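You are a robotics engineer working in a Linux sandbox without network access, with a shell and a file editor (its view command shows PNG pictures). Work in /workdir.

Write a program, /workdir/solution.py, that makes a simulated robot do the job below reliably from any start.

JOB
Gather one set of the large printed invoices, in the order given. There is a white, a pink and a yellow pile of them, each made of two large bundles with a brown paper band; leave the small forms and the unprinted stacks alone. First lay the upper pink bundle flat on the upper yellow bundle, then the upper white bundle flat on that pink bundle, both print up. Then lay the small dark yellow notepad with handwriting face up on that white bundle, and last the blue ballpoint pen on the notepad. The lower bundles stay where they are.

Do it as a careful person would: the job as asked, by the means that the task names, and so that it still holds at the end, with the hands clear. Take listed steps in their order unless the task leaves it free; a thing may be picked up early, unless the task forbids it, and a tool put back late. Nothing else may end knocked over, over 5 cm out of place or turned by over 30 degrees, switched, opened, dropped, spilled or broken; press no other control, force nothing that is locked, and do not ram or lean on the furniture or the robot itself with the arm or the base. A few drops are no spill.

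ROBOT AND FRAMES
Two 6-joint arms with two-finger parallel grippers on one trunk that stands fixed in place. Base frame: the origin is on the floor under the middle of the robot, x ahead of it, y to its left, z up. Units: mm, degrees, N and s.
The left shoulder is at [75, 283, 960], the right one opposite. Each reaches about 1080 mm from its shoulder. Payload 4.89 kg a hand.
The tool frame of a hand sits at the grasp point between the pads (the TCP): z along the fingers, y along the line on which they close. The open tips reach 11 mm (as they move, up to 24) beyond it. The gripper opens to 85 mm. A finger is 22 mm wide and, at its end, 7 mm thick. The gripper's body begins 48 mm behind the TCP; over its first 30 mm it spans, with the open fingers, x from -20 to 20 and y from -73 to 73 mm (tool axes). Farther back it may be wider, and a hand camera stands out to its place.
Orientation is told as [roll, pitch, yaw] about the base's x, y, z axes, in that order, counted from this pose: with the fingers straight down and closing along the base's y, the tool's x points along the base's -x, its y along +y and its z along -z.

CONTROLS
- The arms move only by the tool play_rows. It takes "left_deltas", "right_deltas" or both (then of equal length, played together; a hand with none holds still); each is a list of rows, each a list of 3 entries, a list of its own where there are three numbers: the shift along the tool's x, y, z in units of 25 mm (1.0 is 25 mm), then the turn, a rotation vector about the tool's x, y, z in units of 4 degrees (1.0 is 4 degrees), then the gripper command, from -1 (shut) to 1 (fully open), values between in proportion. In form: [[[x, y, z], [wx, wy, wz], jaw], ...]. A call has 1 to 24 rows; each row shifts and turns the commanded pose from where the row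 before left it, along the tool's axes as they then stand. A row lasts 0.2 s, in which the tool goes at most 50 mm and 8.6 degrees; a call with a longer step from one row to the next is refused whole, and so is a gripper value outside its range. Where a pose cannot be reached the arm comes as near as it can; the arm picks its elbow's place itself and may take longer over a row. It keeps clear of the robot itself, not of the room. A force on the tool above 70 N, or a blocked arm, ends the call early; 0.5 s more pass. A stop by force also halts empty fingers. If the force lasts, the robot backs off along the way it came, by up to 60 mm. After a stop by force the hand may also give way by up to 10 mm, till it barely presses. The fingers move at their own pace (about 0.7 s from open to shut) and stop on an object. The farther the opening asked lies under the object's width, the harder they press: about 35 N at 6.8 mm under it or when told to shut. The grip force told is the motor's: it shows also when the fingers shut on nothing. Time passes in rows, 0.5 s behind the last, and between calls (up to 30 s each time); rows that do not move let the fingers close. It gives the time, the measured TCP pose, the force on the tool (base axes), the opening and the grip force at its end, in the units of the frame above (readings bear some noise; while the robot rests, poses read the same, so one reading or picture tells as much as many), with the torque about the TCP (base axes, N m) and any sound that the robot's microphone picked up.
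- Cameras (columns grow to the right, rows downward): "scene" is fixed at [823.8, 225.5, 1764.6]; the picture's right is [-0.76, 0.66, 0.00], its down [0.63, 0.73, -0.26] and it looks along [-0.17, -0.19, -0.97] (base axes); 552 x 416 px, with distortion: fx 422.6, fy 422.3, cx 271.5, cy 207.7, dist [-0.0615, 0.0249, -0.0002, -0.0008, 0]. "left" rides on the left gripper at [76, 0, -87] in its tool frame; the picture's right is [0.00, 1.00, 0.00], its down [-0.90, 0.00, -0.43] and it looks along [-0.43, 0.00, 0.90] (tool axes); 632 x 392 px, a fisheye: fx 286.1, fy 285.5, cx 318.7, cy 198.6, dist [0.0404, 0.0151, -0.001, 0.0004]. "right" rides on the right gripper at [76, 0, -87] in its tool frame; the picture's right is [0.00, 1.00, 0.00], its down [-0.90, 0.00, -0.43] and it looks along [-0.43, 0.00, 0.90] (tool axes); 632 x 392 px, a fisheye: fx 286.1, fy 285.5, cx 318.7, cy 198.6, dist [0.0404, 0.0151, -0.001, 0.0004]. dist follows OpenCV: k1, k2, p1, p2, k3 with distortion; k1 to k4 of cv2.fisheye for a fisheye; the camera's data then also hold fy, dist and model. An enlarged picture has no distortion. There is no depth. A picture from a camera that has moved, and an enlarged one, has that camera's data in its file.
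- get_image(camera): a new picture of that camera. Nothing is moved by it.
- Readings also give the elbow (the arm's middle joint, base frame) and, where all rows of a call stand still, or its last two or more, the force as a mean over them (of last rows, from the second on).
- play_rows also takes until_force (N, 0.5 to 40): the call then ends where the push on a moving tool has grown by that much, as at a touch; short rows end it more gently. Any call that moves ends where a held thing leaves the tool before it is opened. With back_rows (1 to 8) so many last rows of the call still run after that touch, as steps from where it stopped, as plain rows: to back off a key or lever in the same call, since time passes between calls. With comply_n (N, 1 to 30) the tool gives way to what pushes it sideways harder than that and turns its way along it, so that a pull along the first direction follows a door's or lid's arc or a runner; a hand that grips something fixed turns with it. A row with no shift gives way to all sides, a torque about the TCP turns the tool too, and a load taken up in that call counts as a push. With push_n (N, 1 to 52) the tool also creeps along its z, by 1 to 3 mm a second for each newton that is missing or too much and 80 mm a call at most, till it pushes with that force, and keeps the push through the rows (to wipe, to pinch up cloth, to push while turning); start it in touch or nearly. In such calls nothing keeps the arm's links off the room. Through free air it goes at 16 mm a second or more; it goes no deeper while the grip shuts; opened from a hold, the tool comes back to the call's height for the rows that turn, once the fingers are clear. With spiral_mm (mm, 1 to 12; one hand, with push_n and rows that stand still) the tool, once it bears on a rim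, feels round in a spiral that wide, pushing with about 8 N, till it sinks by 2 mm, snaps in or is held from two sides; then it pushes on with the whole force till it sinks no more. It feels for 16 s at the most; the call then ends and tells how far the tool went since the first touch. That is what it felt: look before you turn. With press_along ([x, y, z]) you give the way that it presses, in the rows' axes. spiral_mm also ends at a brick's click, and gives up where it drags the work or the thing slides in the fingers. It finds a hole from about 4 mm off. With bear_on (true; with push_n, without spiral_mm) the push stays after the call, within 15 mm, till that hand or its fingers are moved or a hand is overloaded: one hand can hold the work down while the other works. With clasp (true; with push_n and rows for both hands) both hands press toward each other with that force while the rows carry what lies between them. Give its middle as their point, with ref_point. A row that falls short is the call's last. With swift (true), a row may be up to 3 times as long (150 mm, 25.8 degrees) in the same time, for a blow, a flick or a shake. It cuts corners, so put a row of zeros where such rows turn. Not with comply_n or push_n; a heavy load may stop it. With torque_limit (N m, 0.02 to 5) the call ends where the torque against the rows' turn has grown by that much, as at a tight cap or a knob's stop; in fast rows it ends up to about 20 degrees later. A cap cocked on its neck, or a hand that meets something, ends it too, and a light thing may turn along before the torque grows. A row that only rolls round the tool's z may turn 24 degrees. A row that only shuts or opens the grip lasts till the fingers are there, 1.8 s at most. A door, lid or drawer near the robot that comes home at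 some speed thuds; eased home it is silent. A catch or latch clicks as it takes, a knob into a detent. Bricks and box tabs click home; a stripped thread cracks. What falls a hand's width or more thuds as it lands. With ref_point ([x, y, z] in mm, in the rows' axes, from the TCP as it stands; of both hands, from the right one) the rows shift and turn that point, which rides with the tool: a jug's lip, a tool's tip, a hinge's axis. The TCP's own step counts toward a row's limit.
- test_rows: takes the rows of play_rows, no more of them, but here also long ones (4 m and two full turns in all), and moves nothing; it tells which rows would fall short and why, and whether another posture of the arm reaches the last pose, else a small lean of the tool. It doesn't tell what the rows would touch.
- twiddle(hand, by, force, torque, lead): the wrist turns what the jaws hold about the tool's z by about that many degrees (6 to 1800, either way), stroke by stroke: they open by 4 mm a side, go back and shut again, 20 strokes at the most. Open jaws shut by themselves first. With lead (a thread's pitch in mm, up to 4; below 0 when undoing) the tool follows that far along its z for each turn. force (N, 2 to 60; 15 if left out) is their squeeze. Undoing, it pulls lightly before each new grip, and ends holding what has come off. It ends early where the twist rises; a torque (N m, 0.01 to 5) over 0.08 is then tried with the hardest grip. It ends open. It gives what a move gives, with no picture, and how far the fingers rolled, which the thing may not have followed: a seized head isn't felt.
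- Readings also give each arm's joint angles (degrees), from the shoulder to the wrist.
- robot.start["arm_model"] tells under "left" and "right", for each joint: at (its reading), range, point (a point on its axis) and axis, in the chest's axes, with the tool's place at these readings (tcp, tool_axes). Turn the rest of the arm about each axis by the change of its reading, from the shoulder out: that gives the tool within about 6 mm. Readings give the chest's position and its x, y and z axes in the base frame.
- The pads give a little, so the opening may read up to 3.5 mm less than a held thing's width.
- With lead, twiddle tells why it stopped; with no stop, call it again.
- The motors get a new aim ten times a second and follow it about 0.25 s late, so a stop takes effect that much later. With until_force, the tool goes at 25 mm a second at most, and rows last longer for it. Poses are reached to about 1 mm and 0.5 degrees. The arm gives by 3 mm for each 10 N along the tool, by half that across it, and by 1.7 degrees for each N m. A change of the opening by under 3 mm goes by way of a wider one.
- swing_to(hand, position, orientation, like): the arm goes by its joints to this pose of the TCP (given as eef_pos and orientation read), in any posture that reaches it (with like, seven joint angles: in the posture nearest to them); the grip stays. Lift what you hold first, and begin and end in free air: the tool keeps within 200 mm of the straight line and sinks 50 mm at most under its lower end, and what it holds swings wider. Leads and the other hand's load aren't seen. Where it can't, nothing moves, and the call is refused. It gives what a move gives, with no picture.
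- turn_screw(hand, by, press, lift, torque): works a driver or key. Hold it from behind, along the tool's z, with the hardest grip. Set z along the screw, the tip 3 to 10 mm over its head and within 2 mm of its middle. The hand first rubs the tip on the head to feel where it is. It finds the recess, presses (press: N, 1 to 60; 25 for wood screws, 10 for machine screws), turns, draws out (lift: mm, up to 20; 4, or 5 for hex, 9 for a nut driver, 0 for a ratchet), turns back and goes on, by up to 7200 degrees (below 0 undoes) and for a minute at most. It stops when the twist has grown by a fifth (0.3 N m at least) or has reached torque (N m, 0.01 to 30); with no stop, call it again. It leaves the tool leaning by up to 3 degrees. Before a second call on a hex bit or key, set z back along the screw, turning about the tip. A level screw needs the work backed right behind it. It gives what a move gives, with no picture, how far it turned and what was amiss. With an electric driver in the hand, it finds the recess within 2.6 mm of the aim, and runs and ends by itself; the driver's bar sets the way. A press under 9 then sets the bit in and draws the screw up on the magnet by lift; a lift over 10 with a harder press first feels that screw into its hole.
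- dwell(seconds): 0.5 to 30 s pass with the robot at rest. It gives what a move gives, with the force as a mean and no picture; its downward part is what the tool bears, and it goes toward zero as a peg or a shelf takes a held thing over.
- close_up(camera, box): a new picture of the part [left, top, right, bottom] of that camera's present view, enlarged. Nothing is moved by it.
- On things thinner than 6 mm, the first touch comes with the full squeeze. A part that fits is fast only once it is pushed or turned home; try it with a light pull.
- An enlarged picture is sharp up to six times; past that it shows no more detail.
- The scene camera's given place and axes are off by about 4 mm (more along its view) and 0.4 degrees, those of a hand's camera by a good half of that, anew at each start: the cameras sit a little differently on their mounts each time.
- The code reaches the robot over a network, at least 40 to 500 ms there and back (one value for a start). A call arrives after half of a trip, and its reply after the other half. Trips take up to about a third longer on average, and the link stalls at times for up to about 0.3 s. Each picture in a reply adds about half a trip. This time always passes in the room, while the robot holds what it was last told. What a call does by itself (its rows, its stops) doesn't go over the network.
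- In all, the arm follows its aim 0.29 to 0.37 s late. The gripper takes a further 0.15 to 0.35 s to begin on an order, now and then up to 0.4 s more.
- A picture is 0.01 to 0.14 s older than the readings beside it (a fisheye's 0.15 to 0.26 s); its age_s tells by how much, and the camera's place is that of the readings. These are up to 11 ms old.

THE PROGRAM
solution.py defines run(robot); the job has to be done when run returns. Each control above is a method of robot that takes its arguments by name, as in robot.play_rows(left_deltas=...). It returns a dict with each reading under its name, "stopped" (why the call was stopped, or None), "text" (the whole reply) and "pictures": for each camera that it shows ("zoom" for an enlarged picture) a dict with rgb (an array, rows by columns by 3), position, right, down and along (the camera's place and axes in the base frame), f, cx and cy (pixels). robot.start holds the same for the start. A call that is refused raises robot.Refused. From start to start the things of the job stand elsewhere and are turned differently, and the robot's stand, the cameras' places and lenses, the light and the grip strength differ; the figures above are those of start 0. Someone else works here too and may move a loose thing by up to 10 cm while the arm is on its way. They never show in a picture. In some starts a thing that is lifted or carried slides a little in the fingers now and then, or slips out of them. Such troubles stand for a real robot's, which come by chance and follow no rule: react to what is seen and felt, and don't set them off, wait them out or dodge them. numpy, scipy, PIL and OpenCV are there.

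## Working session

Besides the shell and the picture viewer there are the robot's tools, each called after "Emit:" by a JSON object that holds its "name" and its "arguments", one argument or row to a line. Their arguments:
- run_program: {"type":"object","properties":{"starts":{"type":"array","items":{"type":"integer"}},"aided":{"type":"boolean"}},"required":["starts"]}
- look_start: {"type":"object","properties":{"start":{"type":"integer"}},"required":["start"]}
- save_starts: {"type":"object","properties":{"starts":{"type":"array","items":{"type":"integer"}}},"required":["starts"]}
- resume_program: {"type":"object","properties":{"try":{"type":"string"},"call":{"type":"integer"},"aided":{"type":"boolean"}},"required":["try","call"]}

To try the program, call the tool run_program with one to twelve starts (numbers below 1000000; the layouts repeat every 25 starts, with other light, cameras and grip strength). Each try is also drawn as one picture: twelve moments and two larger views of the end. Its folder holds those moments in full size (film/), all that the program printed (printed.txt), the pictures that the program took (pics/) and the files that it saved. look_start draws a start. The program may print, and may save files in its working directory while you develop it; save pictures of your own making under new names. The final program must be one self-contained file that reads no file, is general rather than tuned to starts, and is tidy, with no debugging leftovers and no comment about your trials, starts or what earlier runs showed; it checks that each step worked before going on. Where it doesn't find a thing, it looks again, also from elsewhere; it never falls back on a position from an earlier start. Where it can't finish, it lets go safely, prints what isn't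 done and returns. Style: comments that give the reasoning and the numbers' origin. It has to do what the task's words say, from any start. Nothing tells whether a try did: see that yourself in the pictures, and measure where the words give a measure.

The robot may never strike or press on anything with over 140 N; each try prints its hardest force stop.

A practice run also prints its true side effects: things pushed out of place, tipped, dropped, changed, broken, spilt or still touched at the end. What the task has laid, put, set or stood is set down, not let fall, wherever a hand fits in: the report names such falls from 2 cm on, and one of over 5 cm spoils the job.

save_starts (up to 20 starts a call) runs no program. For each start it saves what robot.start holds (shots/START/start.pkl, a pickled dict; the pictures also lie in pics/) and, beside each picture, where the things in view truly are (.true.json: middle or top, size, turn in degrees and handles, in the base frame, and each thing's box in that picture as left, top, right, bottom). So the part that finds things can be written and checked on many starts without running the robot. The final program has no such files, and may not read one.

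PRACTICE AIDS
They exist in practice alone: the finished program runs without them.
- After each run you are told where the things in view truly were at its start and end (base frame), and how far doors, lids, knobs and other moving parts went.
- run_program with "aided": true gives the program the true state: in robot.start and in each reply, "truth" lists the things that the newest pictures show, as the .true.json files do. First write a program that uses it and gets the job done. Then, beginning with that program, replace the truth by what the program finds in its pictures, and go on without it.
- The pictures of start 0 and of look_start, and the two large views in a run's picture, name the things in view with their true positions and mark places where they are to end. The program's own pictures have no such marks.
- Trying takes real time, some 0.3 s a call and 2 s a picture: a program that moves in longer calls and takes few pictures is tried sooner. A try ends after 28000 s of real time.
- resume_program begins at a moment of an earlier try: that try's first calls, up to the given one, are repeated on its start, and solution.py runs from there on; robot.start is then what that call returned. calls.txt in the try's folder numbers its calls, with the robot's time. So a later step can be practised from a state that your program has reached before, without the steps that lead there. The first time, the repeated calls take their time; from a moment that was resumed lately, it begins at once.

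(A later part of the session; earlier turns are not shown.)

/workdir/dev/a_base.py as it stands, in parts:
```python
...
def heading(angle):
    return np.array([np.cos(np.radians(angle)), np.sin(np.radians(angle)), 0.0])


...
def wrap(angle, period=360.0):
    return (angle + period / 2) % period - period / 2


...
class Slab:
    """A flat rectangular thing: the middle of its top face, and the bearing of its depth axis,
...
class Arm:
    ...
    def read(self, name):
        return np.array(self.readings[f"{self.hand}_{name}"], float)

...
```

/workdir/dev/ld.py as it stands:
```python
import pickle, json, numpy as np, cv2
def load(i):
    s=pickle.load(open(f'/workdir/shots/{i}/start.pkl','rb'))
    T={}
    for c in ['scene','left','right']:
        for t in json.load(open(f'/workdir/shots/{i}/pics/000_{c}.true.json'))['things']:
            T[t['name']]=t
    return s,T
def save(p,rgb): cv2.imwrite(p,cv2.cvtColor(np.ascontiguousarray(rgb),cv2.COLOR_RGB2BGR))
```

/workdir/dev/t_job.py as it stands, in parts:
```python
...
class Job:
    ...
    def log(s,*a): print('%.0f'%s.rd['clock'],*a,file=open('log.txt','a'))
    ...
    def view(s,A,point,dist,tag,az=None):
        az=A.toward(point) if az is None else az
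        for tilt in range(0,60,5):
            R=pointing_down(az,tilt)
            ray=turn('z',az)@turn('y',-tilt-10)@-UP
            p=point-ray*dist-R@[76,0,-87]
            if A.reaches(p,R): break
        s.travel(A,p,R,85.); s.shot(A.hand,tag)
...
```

```bash
cd /workdir
for s in 0 1 4 7 10 12; do echo == $s; grep -E "pen|True|w [0-9.]+ [0-9.]+$" runs/011_start$s/log.txt | cut -c1-100 | tr '\n' ';' | cut -c1-420; echo; grep -E "  w |held" runs/011_start$s/log.txt | sed -E 's/.* w ([0-9.]+).*F \[ *[-0-9.]+ +[-0-9.]+ +([-0-9.]+) *\] M \[([^]]*), [^,]*\].*/\1 \2 (\3)/' | tr '\n' '|'; echo; done
```

```text
== 0
265 pen [877. 245. 766.] -85.0;275 pen [877. 245. 766.] -85.0;285 pen down False [873.2 298.  786.6] [872.3 298.8 787.8];290 w 9.6 9.6;290 lifted pen [877.0, 245.0, 827.0] -85.0 0;300 above pen [688.0, -263.0, 828.0] -40.0 1;302 True [ 645.8 -229.2  837.9] [ 646.1 -228.9  839.8];310 end pen [686.0, -263.0, 817.0] -39.0 0;

10.9 -4.8 (-0.03, 0.5)|10.9 -4.5 (-0.01, 0.5)|10.9 -4.9 (0.05, 0.48)|10.9 -4.7 (0.02, 0.48)|11.6 -6.8 (-0.01, 0.49)|11.6 -7.6 (-0.03, 0.52)|11.6 -6.2 (0.03, 0.51)|11.6 -6.3 (0.01, 0.47)|6.1 -2.1 (-0.04, 0.09)|6.1 -0.6 (0.0, 0.05)|6.1 -0.8 (-0.01, 0.07)|6.1 -1.3 (-0.01, 0.04)|
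== 1
269 pen [935. 219. 766.] -2.0;279 pen [935. 219. 766.] -2.0;287 pen down False [881.  219.7 789.6] [881.  220.9 787.8];292 w 9.6 9.6;292 lifted pen [934.0, 218.0, 826.0] -1.0 0;302 above pen [689.0, -262.0, 827.0] -39.0 0;304 True [ 646.5 -229.2  840.7] [ 646.1 -228.9  839.8];312 end pen [688.0, -263.0, 817.0] -39.0 0;

10.8 -5.2 (0.0, 0.48)|10.8 -5.4 (0.0, 0.44)|10.8 -5. (0.06, 0.5)|10.8 -4.4 (0.07, 0.47)|11.6 -4.6 (0.01, 0.54)|11.6 -4.7 (0.0, 0.54)|11.6 -4.9 (0.03, 0.53)|11.6 -3.8 (0.06, 0.5)|5.9 -0.4 (0.01, 0.05)|5.9 -0.5 (0.0, 0.03)|5.9 0. (0.04, 0.03)|5.9 -1.5 (-0.01, 0.01)|
== 4
274 pen [936. 151. 766.] -8.0;284 pen [936. 151. 766.] -8.0;292 pen down False [882.5 158.7 788. ] [882.5 158.5 787.8];297 w 9.7 9.7;297 lifted pen [936.0, 151.0, 825.0] -8.0 0;308 above pen [688.0, -312.0, 825.0] -42.0 3;310 True [ 647.5 -276.6  839.6] [ 647.5 -277.3  839.8];318 end pen [688.0, -312.0, 817.0] -41.0 0;

10.7 -5. (0.01, 0.52)|11.4 -5.2 (0.01, 0.49)|11.4 -5.4 (0.07, 0.52)|11.4 -5.4 (0.08, 0.51)|11.5 -4.9 (-0.03, 0.55)|11.5 -3.4 (0.0, 0.55)|11.5 -5. (0.03, 0.57)|11.5 -4.4 (0.06, 0.53)|5.9 -0.5 (-0.02, 0.02)|5.9 -0.4 (-0.05, 0.01)|5.9 -1. (-0.02, -0.01)|5.9 -0.7 (-0.04, 0.02)|
== 7
294 pen [975. 134. 766.] -180.0;305 pen [975. 134. 766.] -180.0;314 pen down True [921.  133.7 797.3] [921.  134.  787.8];319 w 0.1 0.1;319 lifted pen [975.0, 134.0, 766.0] -180.0 0;330 above pen [975.0, 134.0, 766.0] -180.0 0;332 True [ 696.6 -278.6  837.7] [ 696.4 -278.6  839.8];342 end pen [975.0, 134.0, 766.0] -180.0 0;

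10.7 -3.2 (-0.01, 0.54)|10.7 -3.1 (-0.04, 0.54)|10.7 -3.3 (0.03, 0.52)|10.7 -4.5 (0.06, 0.55)|11.4 -4.2 (-0.02, 0.56)|11.4 -5.1 (0.03, 0.51)|11.4 -4.7 (0.01, 0.56)|11.4 -5.8 (0.06, 0.55)|6.1 -1.1 (0.0, 0.04)|6.1 -1.4 (0.0, 0.1)|6.1 -1.5 (0.01, 0.1)|6.1 -1.3 (0.02, 0.13)|
== 10
277 pen [923. 212. 766.] -106.0;287 pen [923. 212. 766.] -106.0;295 pen down True [908.2 159.8 827.5] [908.1 160.1 787.8];299 w 0.0 0.0;299 lifted pen [923.0, 212.0, 766.0] -106.0 0;309 above pen [923.0, 212.0, 766.0] -106.0 0;311 True [ 693.6 -182.5  837.9] [ 693.6 -182.2  839.8];319 end pen [923.0, 212.0, 766.0] -106.0 0;

11.1 -3.6 (0.03, 0.52)|11.1 -3. (0.02, 0.5)|11.1 -3.8 (0.06, 0.5)|11.1 -3.5 (0.04, 0.55)|11.6 -5.9 (-0.01, 0.51)|11.6 -5.5 (0.02, 0.55)|11.6 -5.2 (0.07, 0.54)|11.6 -5.9 (0.07, 0.55)|6.1 -0.6 (-0.01, 0.03)|6.1 0.3 (-0.02, 0.02)|6.1 -0.1 (0.0, 0.03)|6.1 -0.3 (0.0, 0.03)|
== 12
259 pen [873. 113. 766.] -105.0;268 pen [873. 113. 766.] -105.0;276 pen down True [859.   60.9 828.9] [859.   60.8 787.8];280 w 0.0 0.0;280 lifted pen [873.0, 113.0, 766.0] -105.0 0;289 above pen [873.0, 113.0, 766.0] -105.0 0;291 True [ 649.6 -277.8  837.6] [ 647.5 -277.3  839.8];299 end pen [873.0, 113.0, 766.0] -105.0 0;

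11.2 -4.7 (-0.02, 0.55)|10.8 -5.4 (-0.03, 0.52)|10.8 -4.9 (-0.02, 0.49)|10.8 -4.8 (0.06, 0.54)|11.6 -4.2 (-0.03, 0.59)|11.6 -4.5 (0.03, 0.57)|11.6 -6.3 (0.01, 0.58)|11.6 -4.8 (0.02, 0.56)|5.9 -2. (0.0, 0.04)|5.9 -1.4 (0.0, 0.04)|5.9 -1.3 (0.01, 0.12)|5.9 -1.3 (0.01, 0.06)|
```

```bash
cd /workdir/dev; cat >> ld.py <<'E'
import glob
def looks(run):
    return [pickle.load(open(f,'rb')) for f in sorted(glob.glob(f'/workdir/runs/{run}/look*.pkl'))]
def tile(ims,cols,path,w=None):
    if w: ims=[cv2.resize(i,(w,int(i.shape[0]*w/i.shape[1])),interpolation=cv2.INTER_AREA if w<i.shape[1] else cv2.INTER_CUBIC) for i in ims]
    H=max(i.shape[0] for i in ims); W=max(i.shape[1] for i in ims)
    out=np.zeros((H*((len(ims)+cols-1)//cols),W*cols,3),np.uint8)
    for k,i in enumerate(ims): out[H*(k//cols):H*(k//cols)+i.shape[0],W*(k%cols):W*(k%cols)+i.shape[1]]=i
    save(path,out)
E
python3 -c "
from ld import *
L=looks('011_start7'); print([l[0] for l in L])
M=looks('011_start10')
tile([L[i][1]['rgb'] for i in (1,3,4,7,8,10,12)]+[M[i][1]['rgb'] for i in (7,10)],3,'v.png',560)
"
```

```text
['parked', 'yellow', 'pink', 'pinkjut', 'pinkset', 'pinkhome', 'white', 'whitejut', 'whiteset', 'whitehome', 'pad', 'padjut', 'padset', 'padhome', 'pen', 'pen', 'pen', 'pen', 'pen close', 'pen held', 'end']
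```

View /workdir/dev/v.png

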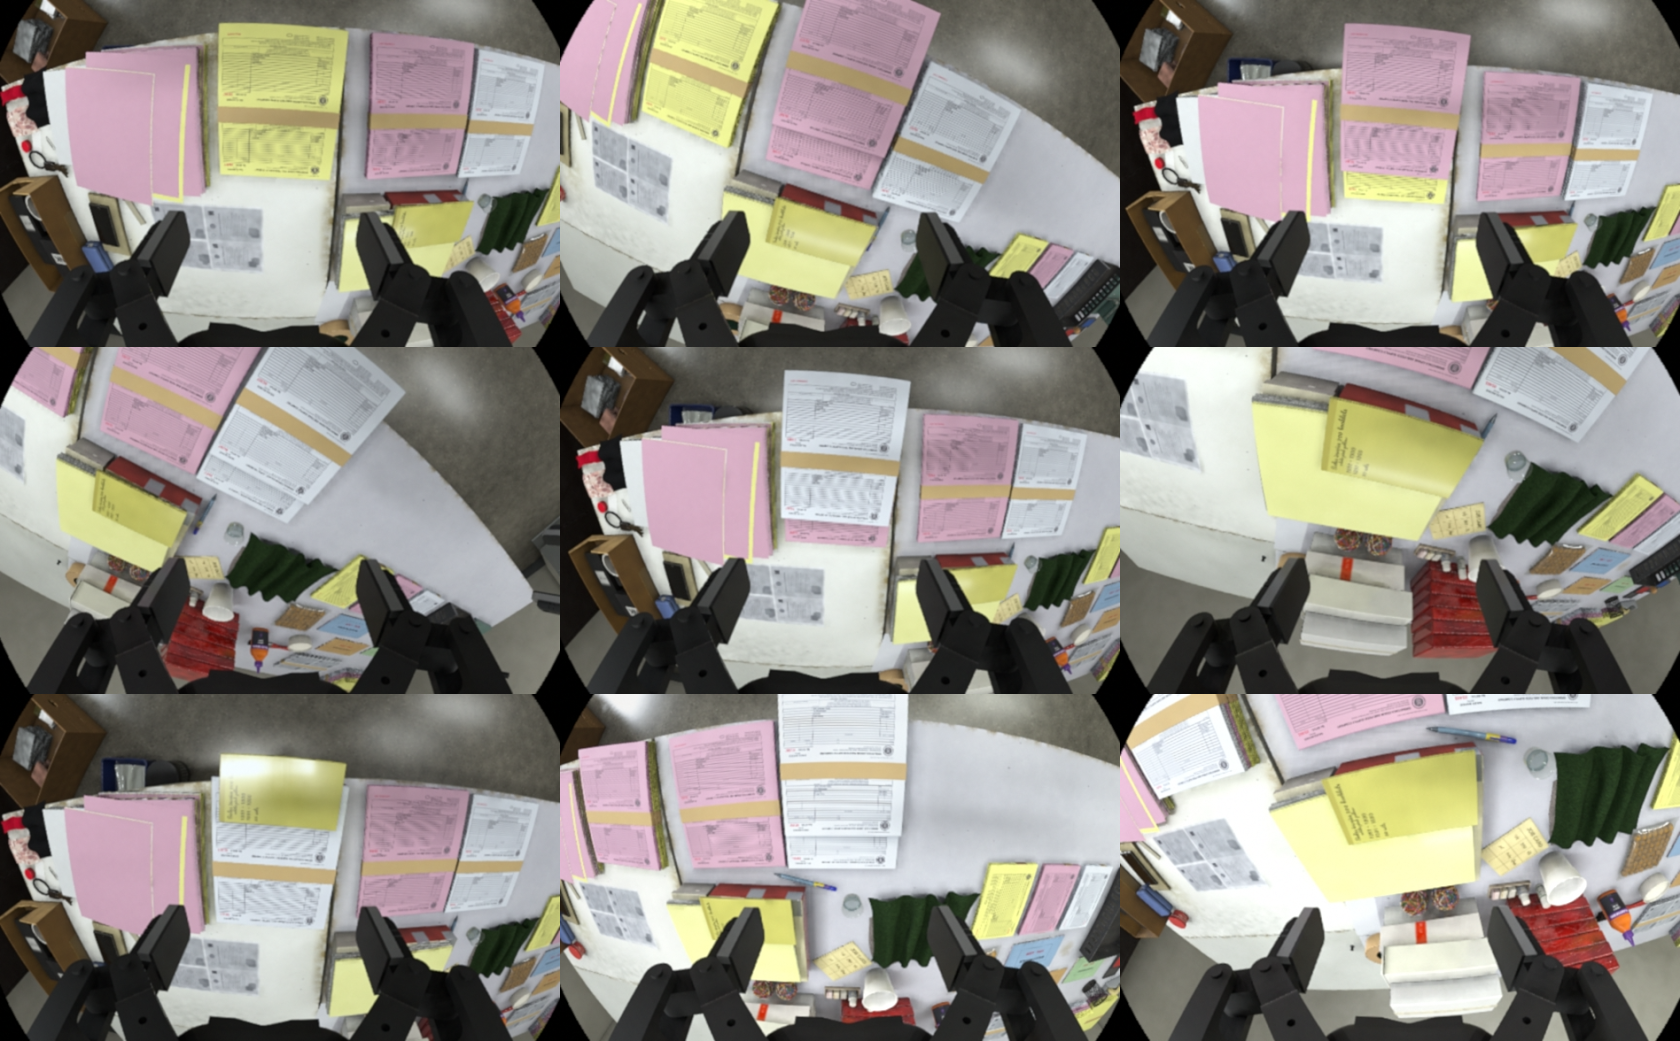

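```bash
cd /workdir/dev; cat > a_pic.py <<'E'


# ---------------------------------------------------------------- pictures

class Picture:
    """A camera's picture, white-balanced, with the means to sample it at points in space."""

    def __init__(self, data, on_hand):
        self.data, self.on_hand = data, on_hand
        self.position = np.array(data["position"], float)
        self.frame = np.array([data["right"], data["down"], data["along"]], float)
        rgb = np.asarray(data["rgb"], np.float32)
        # The table and the white paper are the bright, nearly grey part of any view. Clipped
        # pixels have lost the cast and are left out.
        pixels = rgb[::3, ::3].reshape(-1, 3) + 1
        grey = pixels[(pixels.min(1) > 0.72 * pixels.max(1)) & (pixels.max(1) < 250)]
        grey = grey[grey[:, 1] >= np.percentile(grey[:, 1], 55)] if len(grey) > 50 else pixels
        self.rgb = (rgb + 1) / np.median(grey, axis=0).astype(np.float32)

    def project(self, points):
        """Columns and rows of points, and whether the camera has them in view."""
        x, y, z = np.moveaxis((points - self.position) @ self.frame.T, -1, 0)
        x, y = x / np.maximum(z, 1.0), y / np.maximum(z, 1.0)
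        radius = np.hypot(x, y) + 1e-9
        k, model = self.data.get("dist"), self.data.get("model")
        u, v = x, y
        if model == "fisheye":
            angle = np.arctan(radius)
            scale = angle * np.polyval([k[3], k[2], k[1], k[0], 1], angle ** 2) / radius
            u, v = x * scale, y * scale
        elif k is not None:
            scale = np.polyval([k[4], k[1], k[0], 1], radius ** 2)
            u = x * scale + 2 * k[2] * x * y + k[3] * (radius ** 2 + 2 * x * x)
            v = y * scale + 2 * k[3] * x * y + k[2] * (radius ** 2 + 2 * y * y)
        column = self.data["f"] * u + self.data["cx"]
        row = self.data.get("fy", self.data["f"]) * v + self.data["cy"]
        rows, columns = self.rgb.shape[:2]
        seen = (z > 1) & (radius < 1.6) & (column > 1) & (column < columns - 2) & (row > 1) & (row < rows - 2)
        if self.on_hand:
            # The open fingers fill the view from 7 degrees below its axis on, but for the gap
            # between them (from the camera's place on the hand and the fingers' size).
            seen &= (y < 0.12) | ((np.abs(x) < 0.29) & (y < 0.6))
        return column, row, seen

    def sample(self, points):
        """Colours at a two-dimensional array of points, and which of them are in view."""
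        column, row, seen = self.project(points)
        return cv2.remap(self.rgb, column.astype(np.float32), row.astype(np.float32), cv2.INTER_LINEAR,
                         borderMode=cv2.BORDER_REPLICATE), seen


def plane(centre, yaw, half_depth, half_width, step):
    """A level grid of points round a centre; its first index runs along the yaw."""
    along = np.arange(-half_depth, half_depth + step / 2, step)
    across = np.arange(-half_width, half_width + step / 2, step)
    return centre + along[:, None, None] * heading(yaw) + across[None, :, None] * heading(yaw + 90)


def tints(rgb):
    """Red against green, blue against green and brightness, as logarithms: the first two do not
    change with shade or exposure."""
    logs = np.log(rgb + 0.02)
    return logs[..., 0] - logs[..., 1], logs[..., 2] - logs[..., 1], logs[..., 1]
E
cat > data.py <<'E'
import sys; sys.path.insert(0,'/workdir/dev')
from ld import *
import os
for f in ('a_base.py','a_pic.py','a_see.py','a_pen.py'):
    if os.path.exists('/workdir/dev/'+f): exec(compile(open('/workdir/dev/'+f).read(),f,'exec'))
np.set_printoptions(precision=2,suppress=True,linewidth=200)
NAMES={'pink':'banded pink invoice bundle 01257','white':'banded white invoice bundle 01257','yellow':'banded yellow invoice bundle 01257','pad':'yellow notepad','pen':'blue ballpoint pen'}
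def tslab(T,k):
    t=T[NAMES[k]]; top=np.array(t['centre'],float)
    if k=='pen': return Slab(top,t['yaw'],137,10)
    top[2]+=t['size'][2]/2
    return Slab(top,wrap(t['yaw']+90,180),t['size'][1],t['size'][0])
RUNS=['007_start2','008_start6','009_start3']+['011_start%d'%i for i in (0,1,4,7,10,12)]
def show(rgb): return np.clip(rgb*190,0,255).astype(np.uint8)
E
python3 - <<'E'
import sys; sys.path.insert(0,'/workdir/dev')
from data import *
st={}
def add(k,pic,pts):
    rgb,seen=pic.sample(pts)
    if seen.mean()>.9:
        v=np.median(np.stack(tints(rgb),-1)[seen],0)
        if v[2]>-1.0: st.setdefault(k,[]).append(v)
def stats(pic,T,keys,extra):
    for k in keys:
        b=tslab(T,k)
        if k=='pad':
            add(k,pic,plane(b.top,b.yaw,45,80,3))
            if extra: add('stack',pic,plane(b.top+[130,-50,-6],0,40,100,3)); add('table',pic,plane(b.top+[-190,360,-85],0,50,30,3))
        else:
            add(k,pic,plane(b.top+b.axis*75,b.yaw,50,95,3)); add('band',pic,plane(b.top,b.yaw,9,95,3))
for i in range(40):
    s,T=load(i); stats(Picture(s['pictures']['scene'],False),T,['pink','white','yellow','pad'],True)
def rep():
    for k,v in st.items(): v=np.array(v); print(k,len(v),*[np.percentile(v[:,j],[0,10,50,90,100]) for j in range(3)])
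    st.clear()
rep(); ims=[]
for r in RUNS:
    for tag,p,T in looks(r):
        for k in ('pink','white','yellow','pad'):
            if tag.startswith(k) and NAMES[k] in T:
                pic=Picture(p,True); stats(pic,T,[k],tag=='pad')
                if r in RUNS[2:4] and tag in ('yellow','whitehome','pad'):
                    b=tslab(T,k); ims.append(show(pic.sample(plane(b.top,b.yaw,160,130,1))[0]))
                    if k!='pad':
                        u,v,l=tints(pic.sample(plane(b.top,b.yaw,25,80,1))[0]); pr=u.mean(1); print(tag,np.where(pr>(pr.max()+pr[0])/2)[0][[0,-1]]-25)
rep(); tile(ims,6,'/workdir/dev/v.png')
E
```

```text
pink 40 [-0.06  0.12  0.16  0.18  0.2 ] [0.02 0.05 0.07 0.09 0.14] [-0.21 -0.18 -0.13 -0.07  0.44]
band 120 [-0.12 -0.06 -0.02  0.16  0.2 ] [-0.49 -0.46 -0.05  0.07  0.11] [-0.31 -0.14  0.1   0.23  0.44]
white 40 [-0.12 -0.09 -0.06 -0.04 -0.02] [-0.04 -0.01  0.01  0.03  0.09] [0.04 0.08 0.1  0.14 0.44]
yellow 40 [-0.11 -0.08 -0.04 -0.02  0.  ] [-0.49 -0.48 -0.45 -0.4   0.09] [0.06 0.13 0.18 0.24 0.44]
pad 40 [-0.08 -0.05 -0.03 -0.01  0.02] [-0.68 -0.65 -0.61 -0.5   0.01] [-0.01  0.02  0.05  0.11  0.44]
stack 28 [-0.12 -0.08 -0.05 -0.03 -0.  ] [-0.44 -0.43 -0.39 -0.36  0.09] [0.16 0.18 0.23 0.27 0.44]
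table 40 [-0.35 -0.07 -0.04 -0.02  0.  ] [-0.04 -0.01  0.01  0.03  0.12] [-0.51 -0.    0.05  0.07  0.44]
yellow [ 5 25]
whitehome [ 5 25]
yellow [ 4 25]
whitehome [ 4 25]
yellow 9 [-0.15 -0.12 -0.09 -0.06 -0.06] [-0.51 -0.49 -0.47 -0.39 -0.32] [0.1  0.12 0.14 0.24 0.3 ]
band 79 [-0.14 -0.09 -0.03  0.17  0.19] [-0.5  -0.34  0.    0.06  0.09] [-0.25 -0.2   0.04  0.19  0.3 ]
pink 36 [0.04 0.05 0.1  0.18 0.19] [0.02 0.03 0.06 0.09 0.1 ] [-0.27 -0.25 -0.08 -0.01  0.07]
white 34 [-0.13 -0.11 -0.05 -0.03 -0.02] [-0.03 -0.02  0.01  0.03  0.03] [0.06 0.08 0.12 0.18 0.25]
pad 30 [-0.13 -0.1  -0.03  0.02  0.02] [-0.67 -0.65 -0.57 -0.46 -0.44] [-0.05 -0.04  0.02  0.17  0.22]
stack 8 [-0.06 -0.05 -0.01 -0.    0.  ] [-0.39 -0.37 -0.34 -0.31 -0.27] [0.16 0.17 0.2  0.23 0.24]
table 4 [-0. -0.  0.  0.  0.] [0.02 0.03 0.03 0.04 0.04] [-0.02 -0.02  0.01  0.06  0.06]
```

View /workdir/dev/v.png

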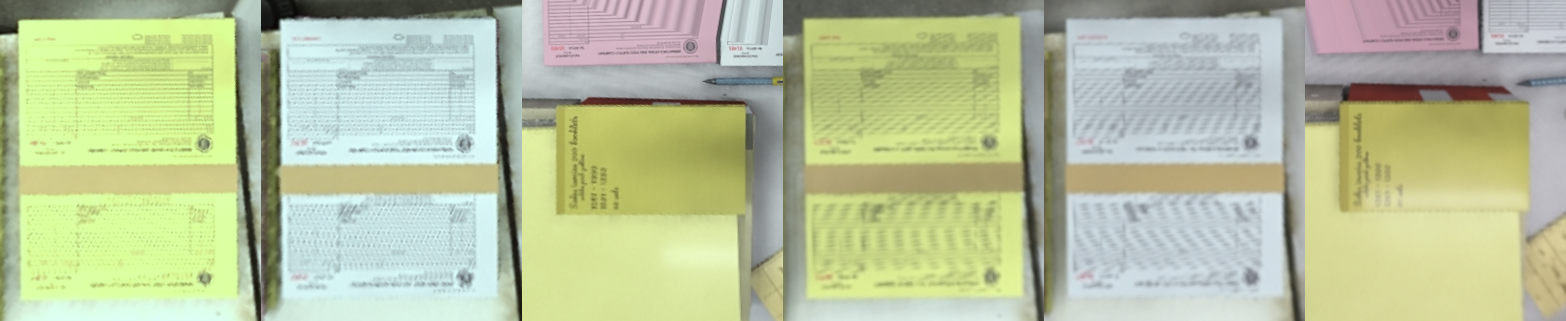

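```bash
cd /workdir && ls && ls dev runs && cat dev/a_base.py
```

```text
dev
pics
runs
shots
solution.py
start0
dev:
a_base.py
a_pic.py
data.py
e1.py
e2.py
e3.py
e4.py
kin.py
ld.py
lib0.py
m0.png
m1.png
m2.png
mk.sh
s0.png
t_job.py
v.png

runs:
003_start0
004_start7
005_start2
006_start2
007_start2
008_start6
009_start0
009_start1
009_start10
009_start3
009_start4
009_start7
010_start0
011_start0
011_start1
011_start10
011_start12
011_start4
011_start7
"""Gather one set of invoices: pink on yellow, white on pink, notepad on white, pen on notepad.

A bundle (letter size) and the notepad are far wider than the gripper and lie flat, so they are
moved the way a person does it with one hand: two fingertips slide the top one until it juts out
over the edge of its pile, a level hand pinches the part that juts out, carries it low and sets
it down jutting out again (the lower finger needs that room), and the fingertips slide it home.
One arm, the guide, points down: it looks and slides. The other, the carrier, lies level.
All lengths are in mm, angles in degrees, forces in N, in the robot's base frame.
"""
from dataclasses import dataclass, replace

import cv2
import numpy as np
from scipy import ndimage
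from scipy.optimize import least_squares
from scipy.spatial.transform import Rotation

UP = np.array([0.0, 0.0, 1.0])
TOOL_DOWN = np.diag([-1.0, 1.0, -1.0])      # tool axes at orientation [0, 0, 0]


class Trouble(Exception):
    """A step did not work out."""


# ---------------------------------------------------------------- geometry

def heading(angle):
    return np.array([np.cos(np.radians(angle)), np.sin(np.radians(angle)), 0.0])


def bearing(vector):
    return float(np.degrees(np.arctan2(vector[1], vector[0])))


def wrap(angle, period=360.0):
    return (angle + period / 2) % period - period / 2


def turn(axis, angle):
    return Rotation.from_euler(axis, angle, degrees=True).as_matrix()


def flat(vector):
    return np.array([vector[0], vector[1], 0.0])


def norm(vector):
    return float(np.linalg.norm(vector))


def pointing_down(azimuth, tilt=0.0):
    """Tool axes with the fingers down, their tips swung toward the azimuth by the tilt."""
    return turn("z", azimuth) @ turn("y", -tilt) @ TOOL_DOWN


@dataclass
class Slab:
    """A flat rectangular thing: the middle of its top face, and the bearing of its depth axis,
    which is the axis that points away from the robot when the thing lies as wanted."""
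    top: np.ndarray
    yaw: float
    depth: float
    width: float

    @property
    def axis(self):
        return heading(self.yaw)

    @property
    def side(self):
        return heading(self.yaw + 90)

    @property
    def front(self):
        """The middle of the edge that faces the robot."""
        return self.top - self.axis * self.depth / 2

    def at_height(self, z):
        return replace(self, top=flat(self.top) + UP * z)

    def covers(self, points, margin=0.0):
        offset = np.asarray(points) - self.top
        return ((np.abs(offset @ self.axis) < self.depth / 2 + margin)
                & (np.abs(offset @ self.side) < self.width / 2 + margin))


# ---------------------------------------------------------------- arms

def tip_reach(opening):
    """How far the fingertips reach beyond the TCP: 11 mm wide open, 24 shut, on the arc of a
    57 mm link whose pivot lies 5 mm outside the shut pad's joint."""
    return float(np.sqrt(57.0 ** 2 - (opening / 2 - 5) ** 2) - 32.7)


class Arm:
    """One arm. Rows go on from the commanded pose, not the measured one, so that pose is kept."""

    def __init__(self, robot, readings, hand):
        self.robot, self.readings, self.hand = robot, readings, hand
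        self.sign = 1.0 if hand == "left" else -1.0
        self.opening = 85.0
        self.is_level = False
        model = robot.start["arm_model"][hand]
        joints, axes = np.array(model["point"]), np.array(model["axis"])
        self.base = joints[0] + robot.start["chest position"]
        in_plane = lambda v: norm(v - axes[1] * (v @ axes[1]))
        self.span = in_plane(joints[3] - joints[1]) + in_plane(joints[4] - joints[3])
        self.offset = abs((joints[5] - joints[0]) @ axes[1])
        self.wrist_link = abs((joints[6] - joints[5]) @ axes[5])
        self.hand_length = abs((model["tcp"] - joints[5]) @ axes[6])
        self.adopt()

    def read(self, name):
        return np.array(self.readings[f"{self.hand}_{name}"], float)

    @property
    def position(self):
        return self.read("eef_pos")

    @property
    def axes(self):
        return Rotation.from_euler("xyz", self.read("orientation"), degrees=True).as_matrix() @ TOOL_DOWN

    def adopt(self):
        """Take the measured pose as the commanded one, as the robot does after a stop."""
        self.aim, self.aim_axes = self.position, self.axes

    def toward(self, point):
        """Bearing of the plane in which the arm stands when it works at the point."""
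        line = flat(point - self.base)
        return bearing(line) + self.sign * np.degrees(np.arcsin(min(1.0, self.offset / norm(line))))

    def reaches(self, position, axes):
        """Whether the pose is in reach with the wrist in its downward posture and the elbow still
        bent by some 25 degrees (97.5 % of the span), short of which the arm tracks badly."""
        wrist = position - axes[:, 2] * self.hand_length
        normal = heading(self.toward(wrist) + 90)
        link = np.cross(axes[:, 2], normal)
        inner = wrist - self.wrist_link * link / norm(link) - self.base
        return norm(inner - normal * (inner @ normal)) < 0.975 * self.span

    def _rows(self, poses):
        rows, position, axes = [], self.aim, self.aim_axes
        for new_position, new_axes in poses:
            shift = axes.T @ (new_position - position) / 25
            twist = Rotation.from_matrix(axes.T @ new_axes).as_rotvec(degrees=True) / 4
            rows.append([shift.tolist(), twist.tolist(), float(self.opening / 42.5 - 1)])
            position, axes = new_position, new_axes
        return rows

    def _line(self, position, axes, speed, eased, start=None):
        """Poses 0.2 s apart on a straight line; eased ones start and end slowly."""
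        origin, origin_axes = start or (self.aim, self.aim_axes)
        twist = Rotation.from_matrix(origin_axes.T @ axes).as_rotvec()
        seconds = max(norm(position - origin) / speed, np.degrees(norm(twist)) / min(40.0, speed / 2))
        count = max(1, int(np.ceil(seconds / 0.2)))
        steps = np.r_[0.5, np.ones(count - 1), 0.5] if eased else np.ones(count)
        return [(origin + (position - origin) * part,
                 origin_axes @ Rotation.from_rotvec(twist * part).as_matrix())
                for part in np.cumsum(steps) / steps.sum()]

    def _play(self, poses, **options):
        """Play poses, 24 to a call. Returns why the robot stopped early, or None."""
        for first in range(0, len(poses), 24):
            part = poses[first:first + 24]
            reply = self.robot.play_rows(**{f"{self.hand}_deltas": self._rows(part)}, **options)
            self.readings.update(reply)
            self.aim, self.aim_axes = part[-1]
            if reply["stopped"]:
                self.adopt()
                return reply["stopped"]
        return None

    def follow(self, poses, opening=None, speed=240.0, exact=False):
        """Go through free air by straight lines from pose to pose, and check the arrival."""
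        if opening is not None:
            self.opening = opening
        path = [(self.aim, self.aim_axes)]
        for position, axes in poses:
            path += self._line(position, axes, speed, True, path[-1])
        goal = path[-1]
        stopped = self._play(path[1:] + [goal] * 2)
        if not stopped and (0 if exact else 6) < norm(self.position - goal[0]) < 25:
            self.adopt()        # take out what is left between the aim and the true pose
            stopped = self._play([goal] * 2)
        if stopped or norm(self.position - goal[0]) > 8:
            self.adopt()
            raise Trouble(f"the {self.hand} hand did not get to {np.round(goal[0])} ({stopped or 'out of reach'})")

    def move(self, position, axes=None, **options):
        self.follow([(position, self.aim_axes if axes is None else axes)], **options)

    def feel(self, position, force, axes=None, speed=20.0):
        """Go slowly toward a pose until the push grows by the force. Returns whether it touched."""
        axes = self.aim_axes if axes is None else axes
        return bool(self._play(self._line(position, axes, speed, False), until_force=force))

    def rest(self, rows=4):
        """Stand still. The force that comes with this is a mean, not a single reading."""
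        self._play([(self.aim, self.aim_axes)] * rows)
        return self.read("force")

    def set_jaws(self, opening):
        """Open or shut on the spot: 0.75 s at most to begin, 0.7 s to travel."""
        self.opening = opening
        self.rest(6)
        return float(self.read("grip_width"))

    def rub(self, position, axes, push):
        """Press down with the push and slide along a line; still rows first let the push build."""
        poses = self._line(position, axes, 35.0, True)
        while poses:
            part, poses = poses[:19], poses[19:]
            self._play([(self.aim, self.aim_axes)] * 3 + part + [part[-1]] * 2,
                       push_n=push, press_along=(self.aim_axes.T @ -UP).tolist())
        self.aim = flat(self.aim) + UP * self.position[2]

    def can_follow(self, poses):
        return "fall short" not in self.robot.test_rows(**{f"{self.hand}_deltas": self._rows(poses)})["text"]

    def swing(self, position, axes, like):
        """Change the arm's posture on the way to a pose."""
        orientation = Rotation.from_matrix(axes @ TOOL_DOWN.T).as_euler("xyz", degrees=True)
        try:
            self.readings.update(self.robot.swing_to(
                hand=self.hand, position=position.tolist(), orientation=orientation.tolist(), like=like))
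        except self.robot.Refused as refusal:
            raise Trouble(f"the {self.hand} arm cannot change its posture: {refusal}")
        self.adopt()

    def lying_level(self, azimuth, dip=0.0):
        """Tool axes with the jaws closing vertically and the camera toward the robot's middle."""
        return turn("z", azimuth) @ turn("y", dip - 90) @ turn("z", 90 * self.sign) @ TOOL_DOWN
```

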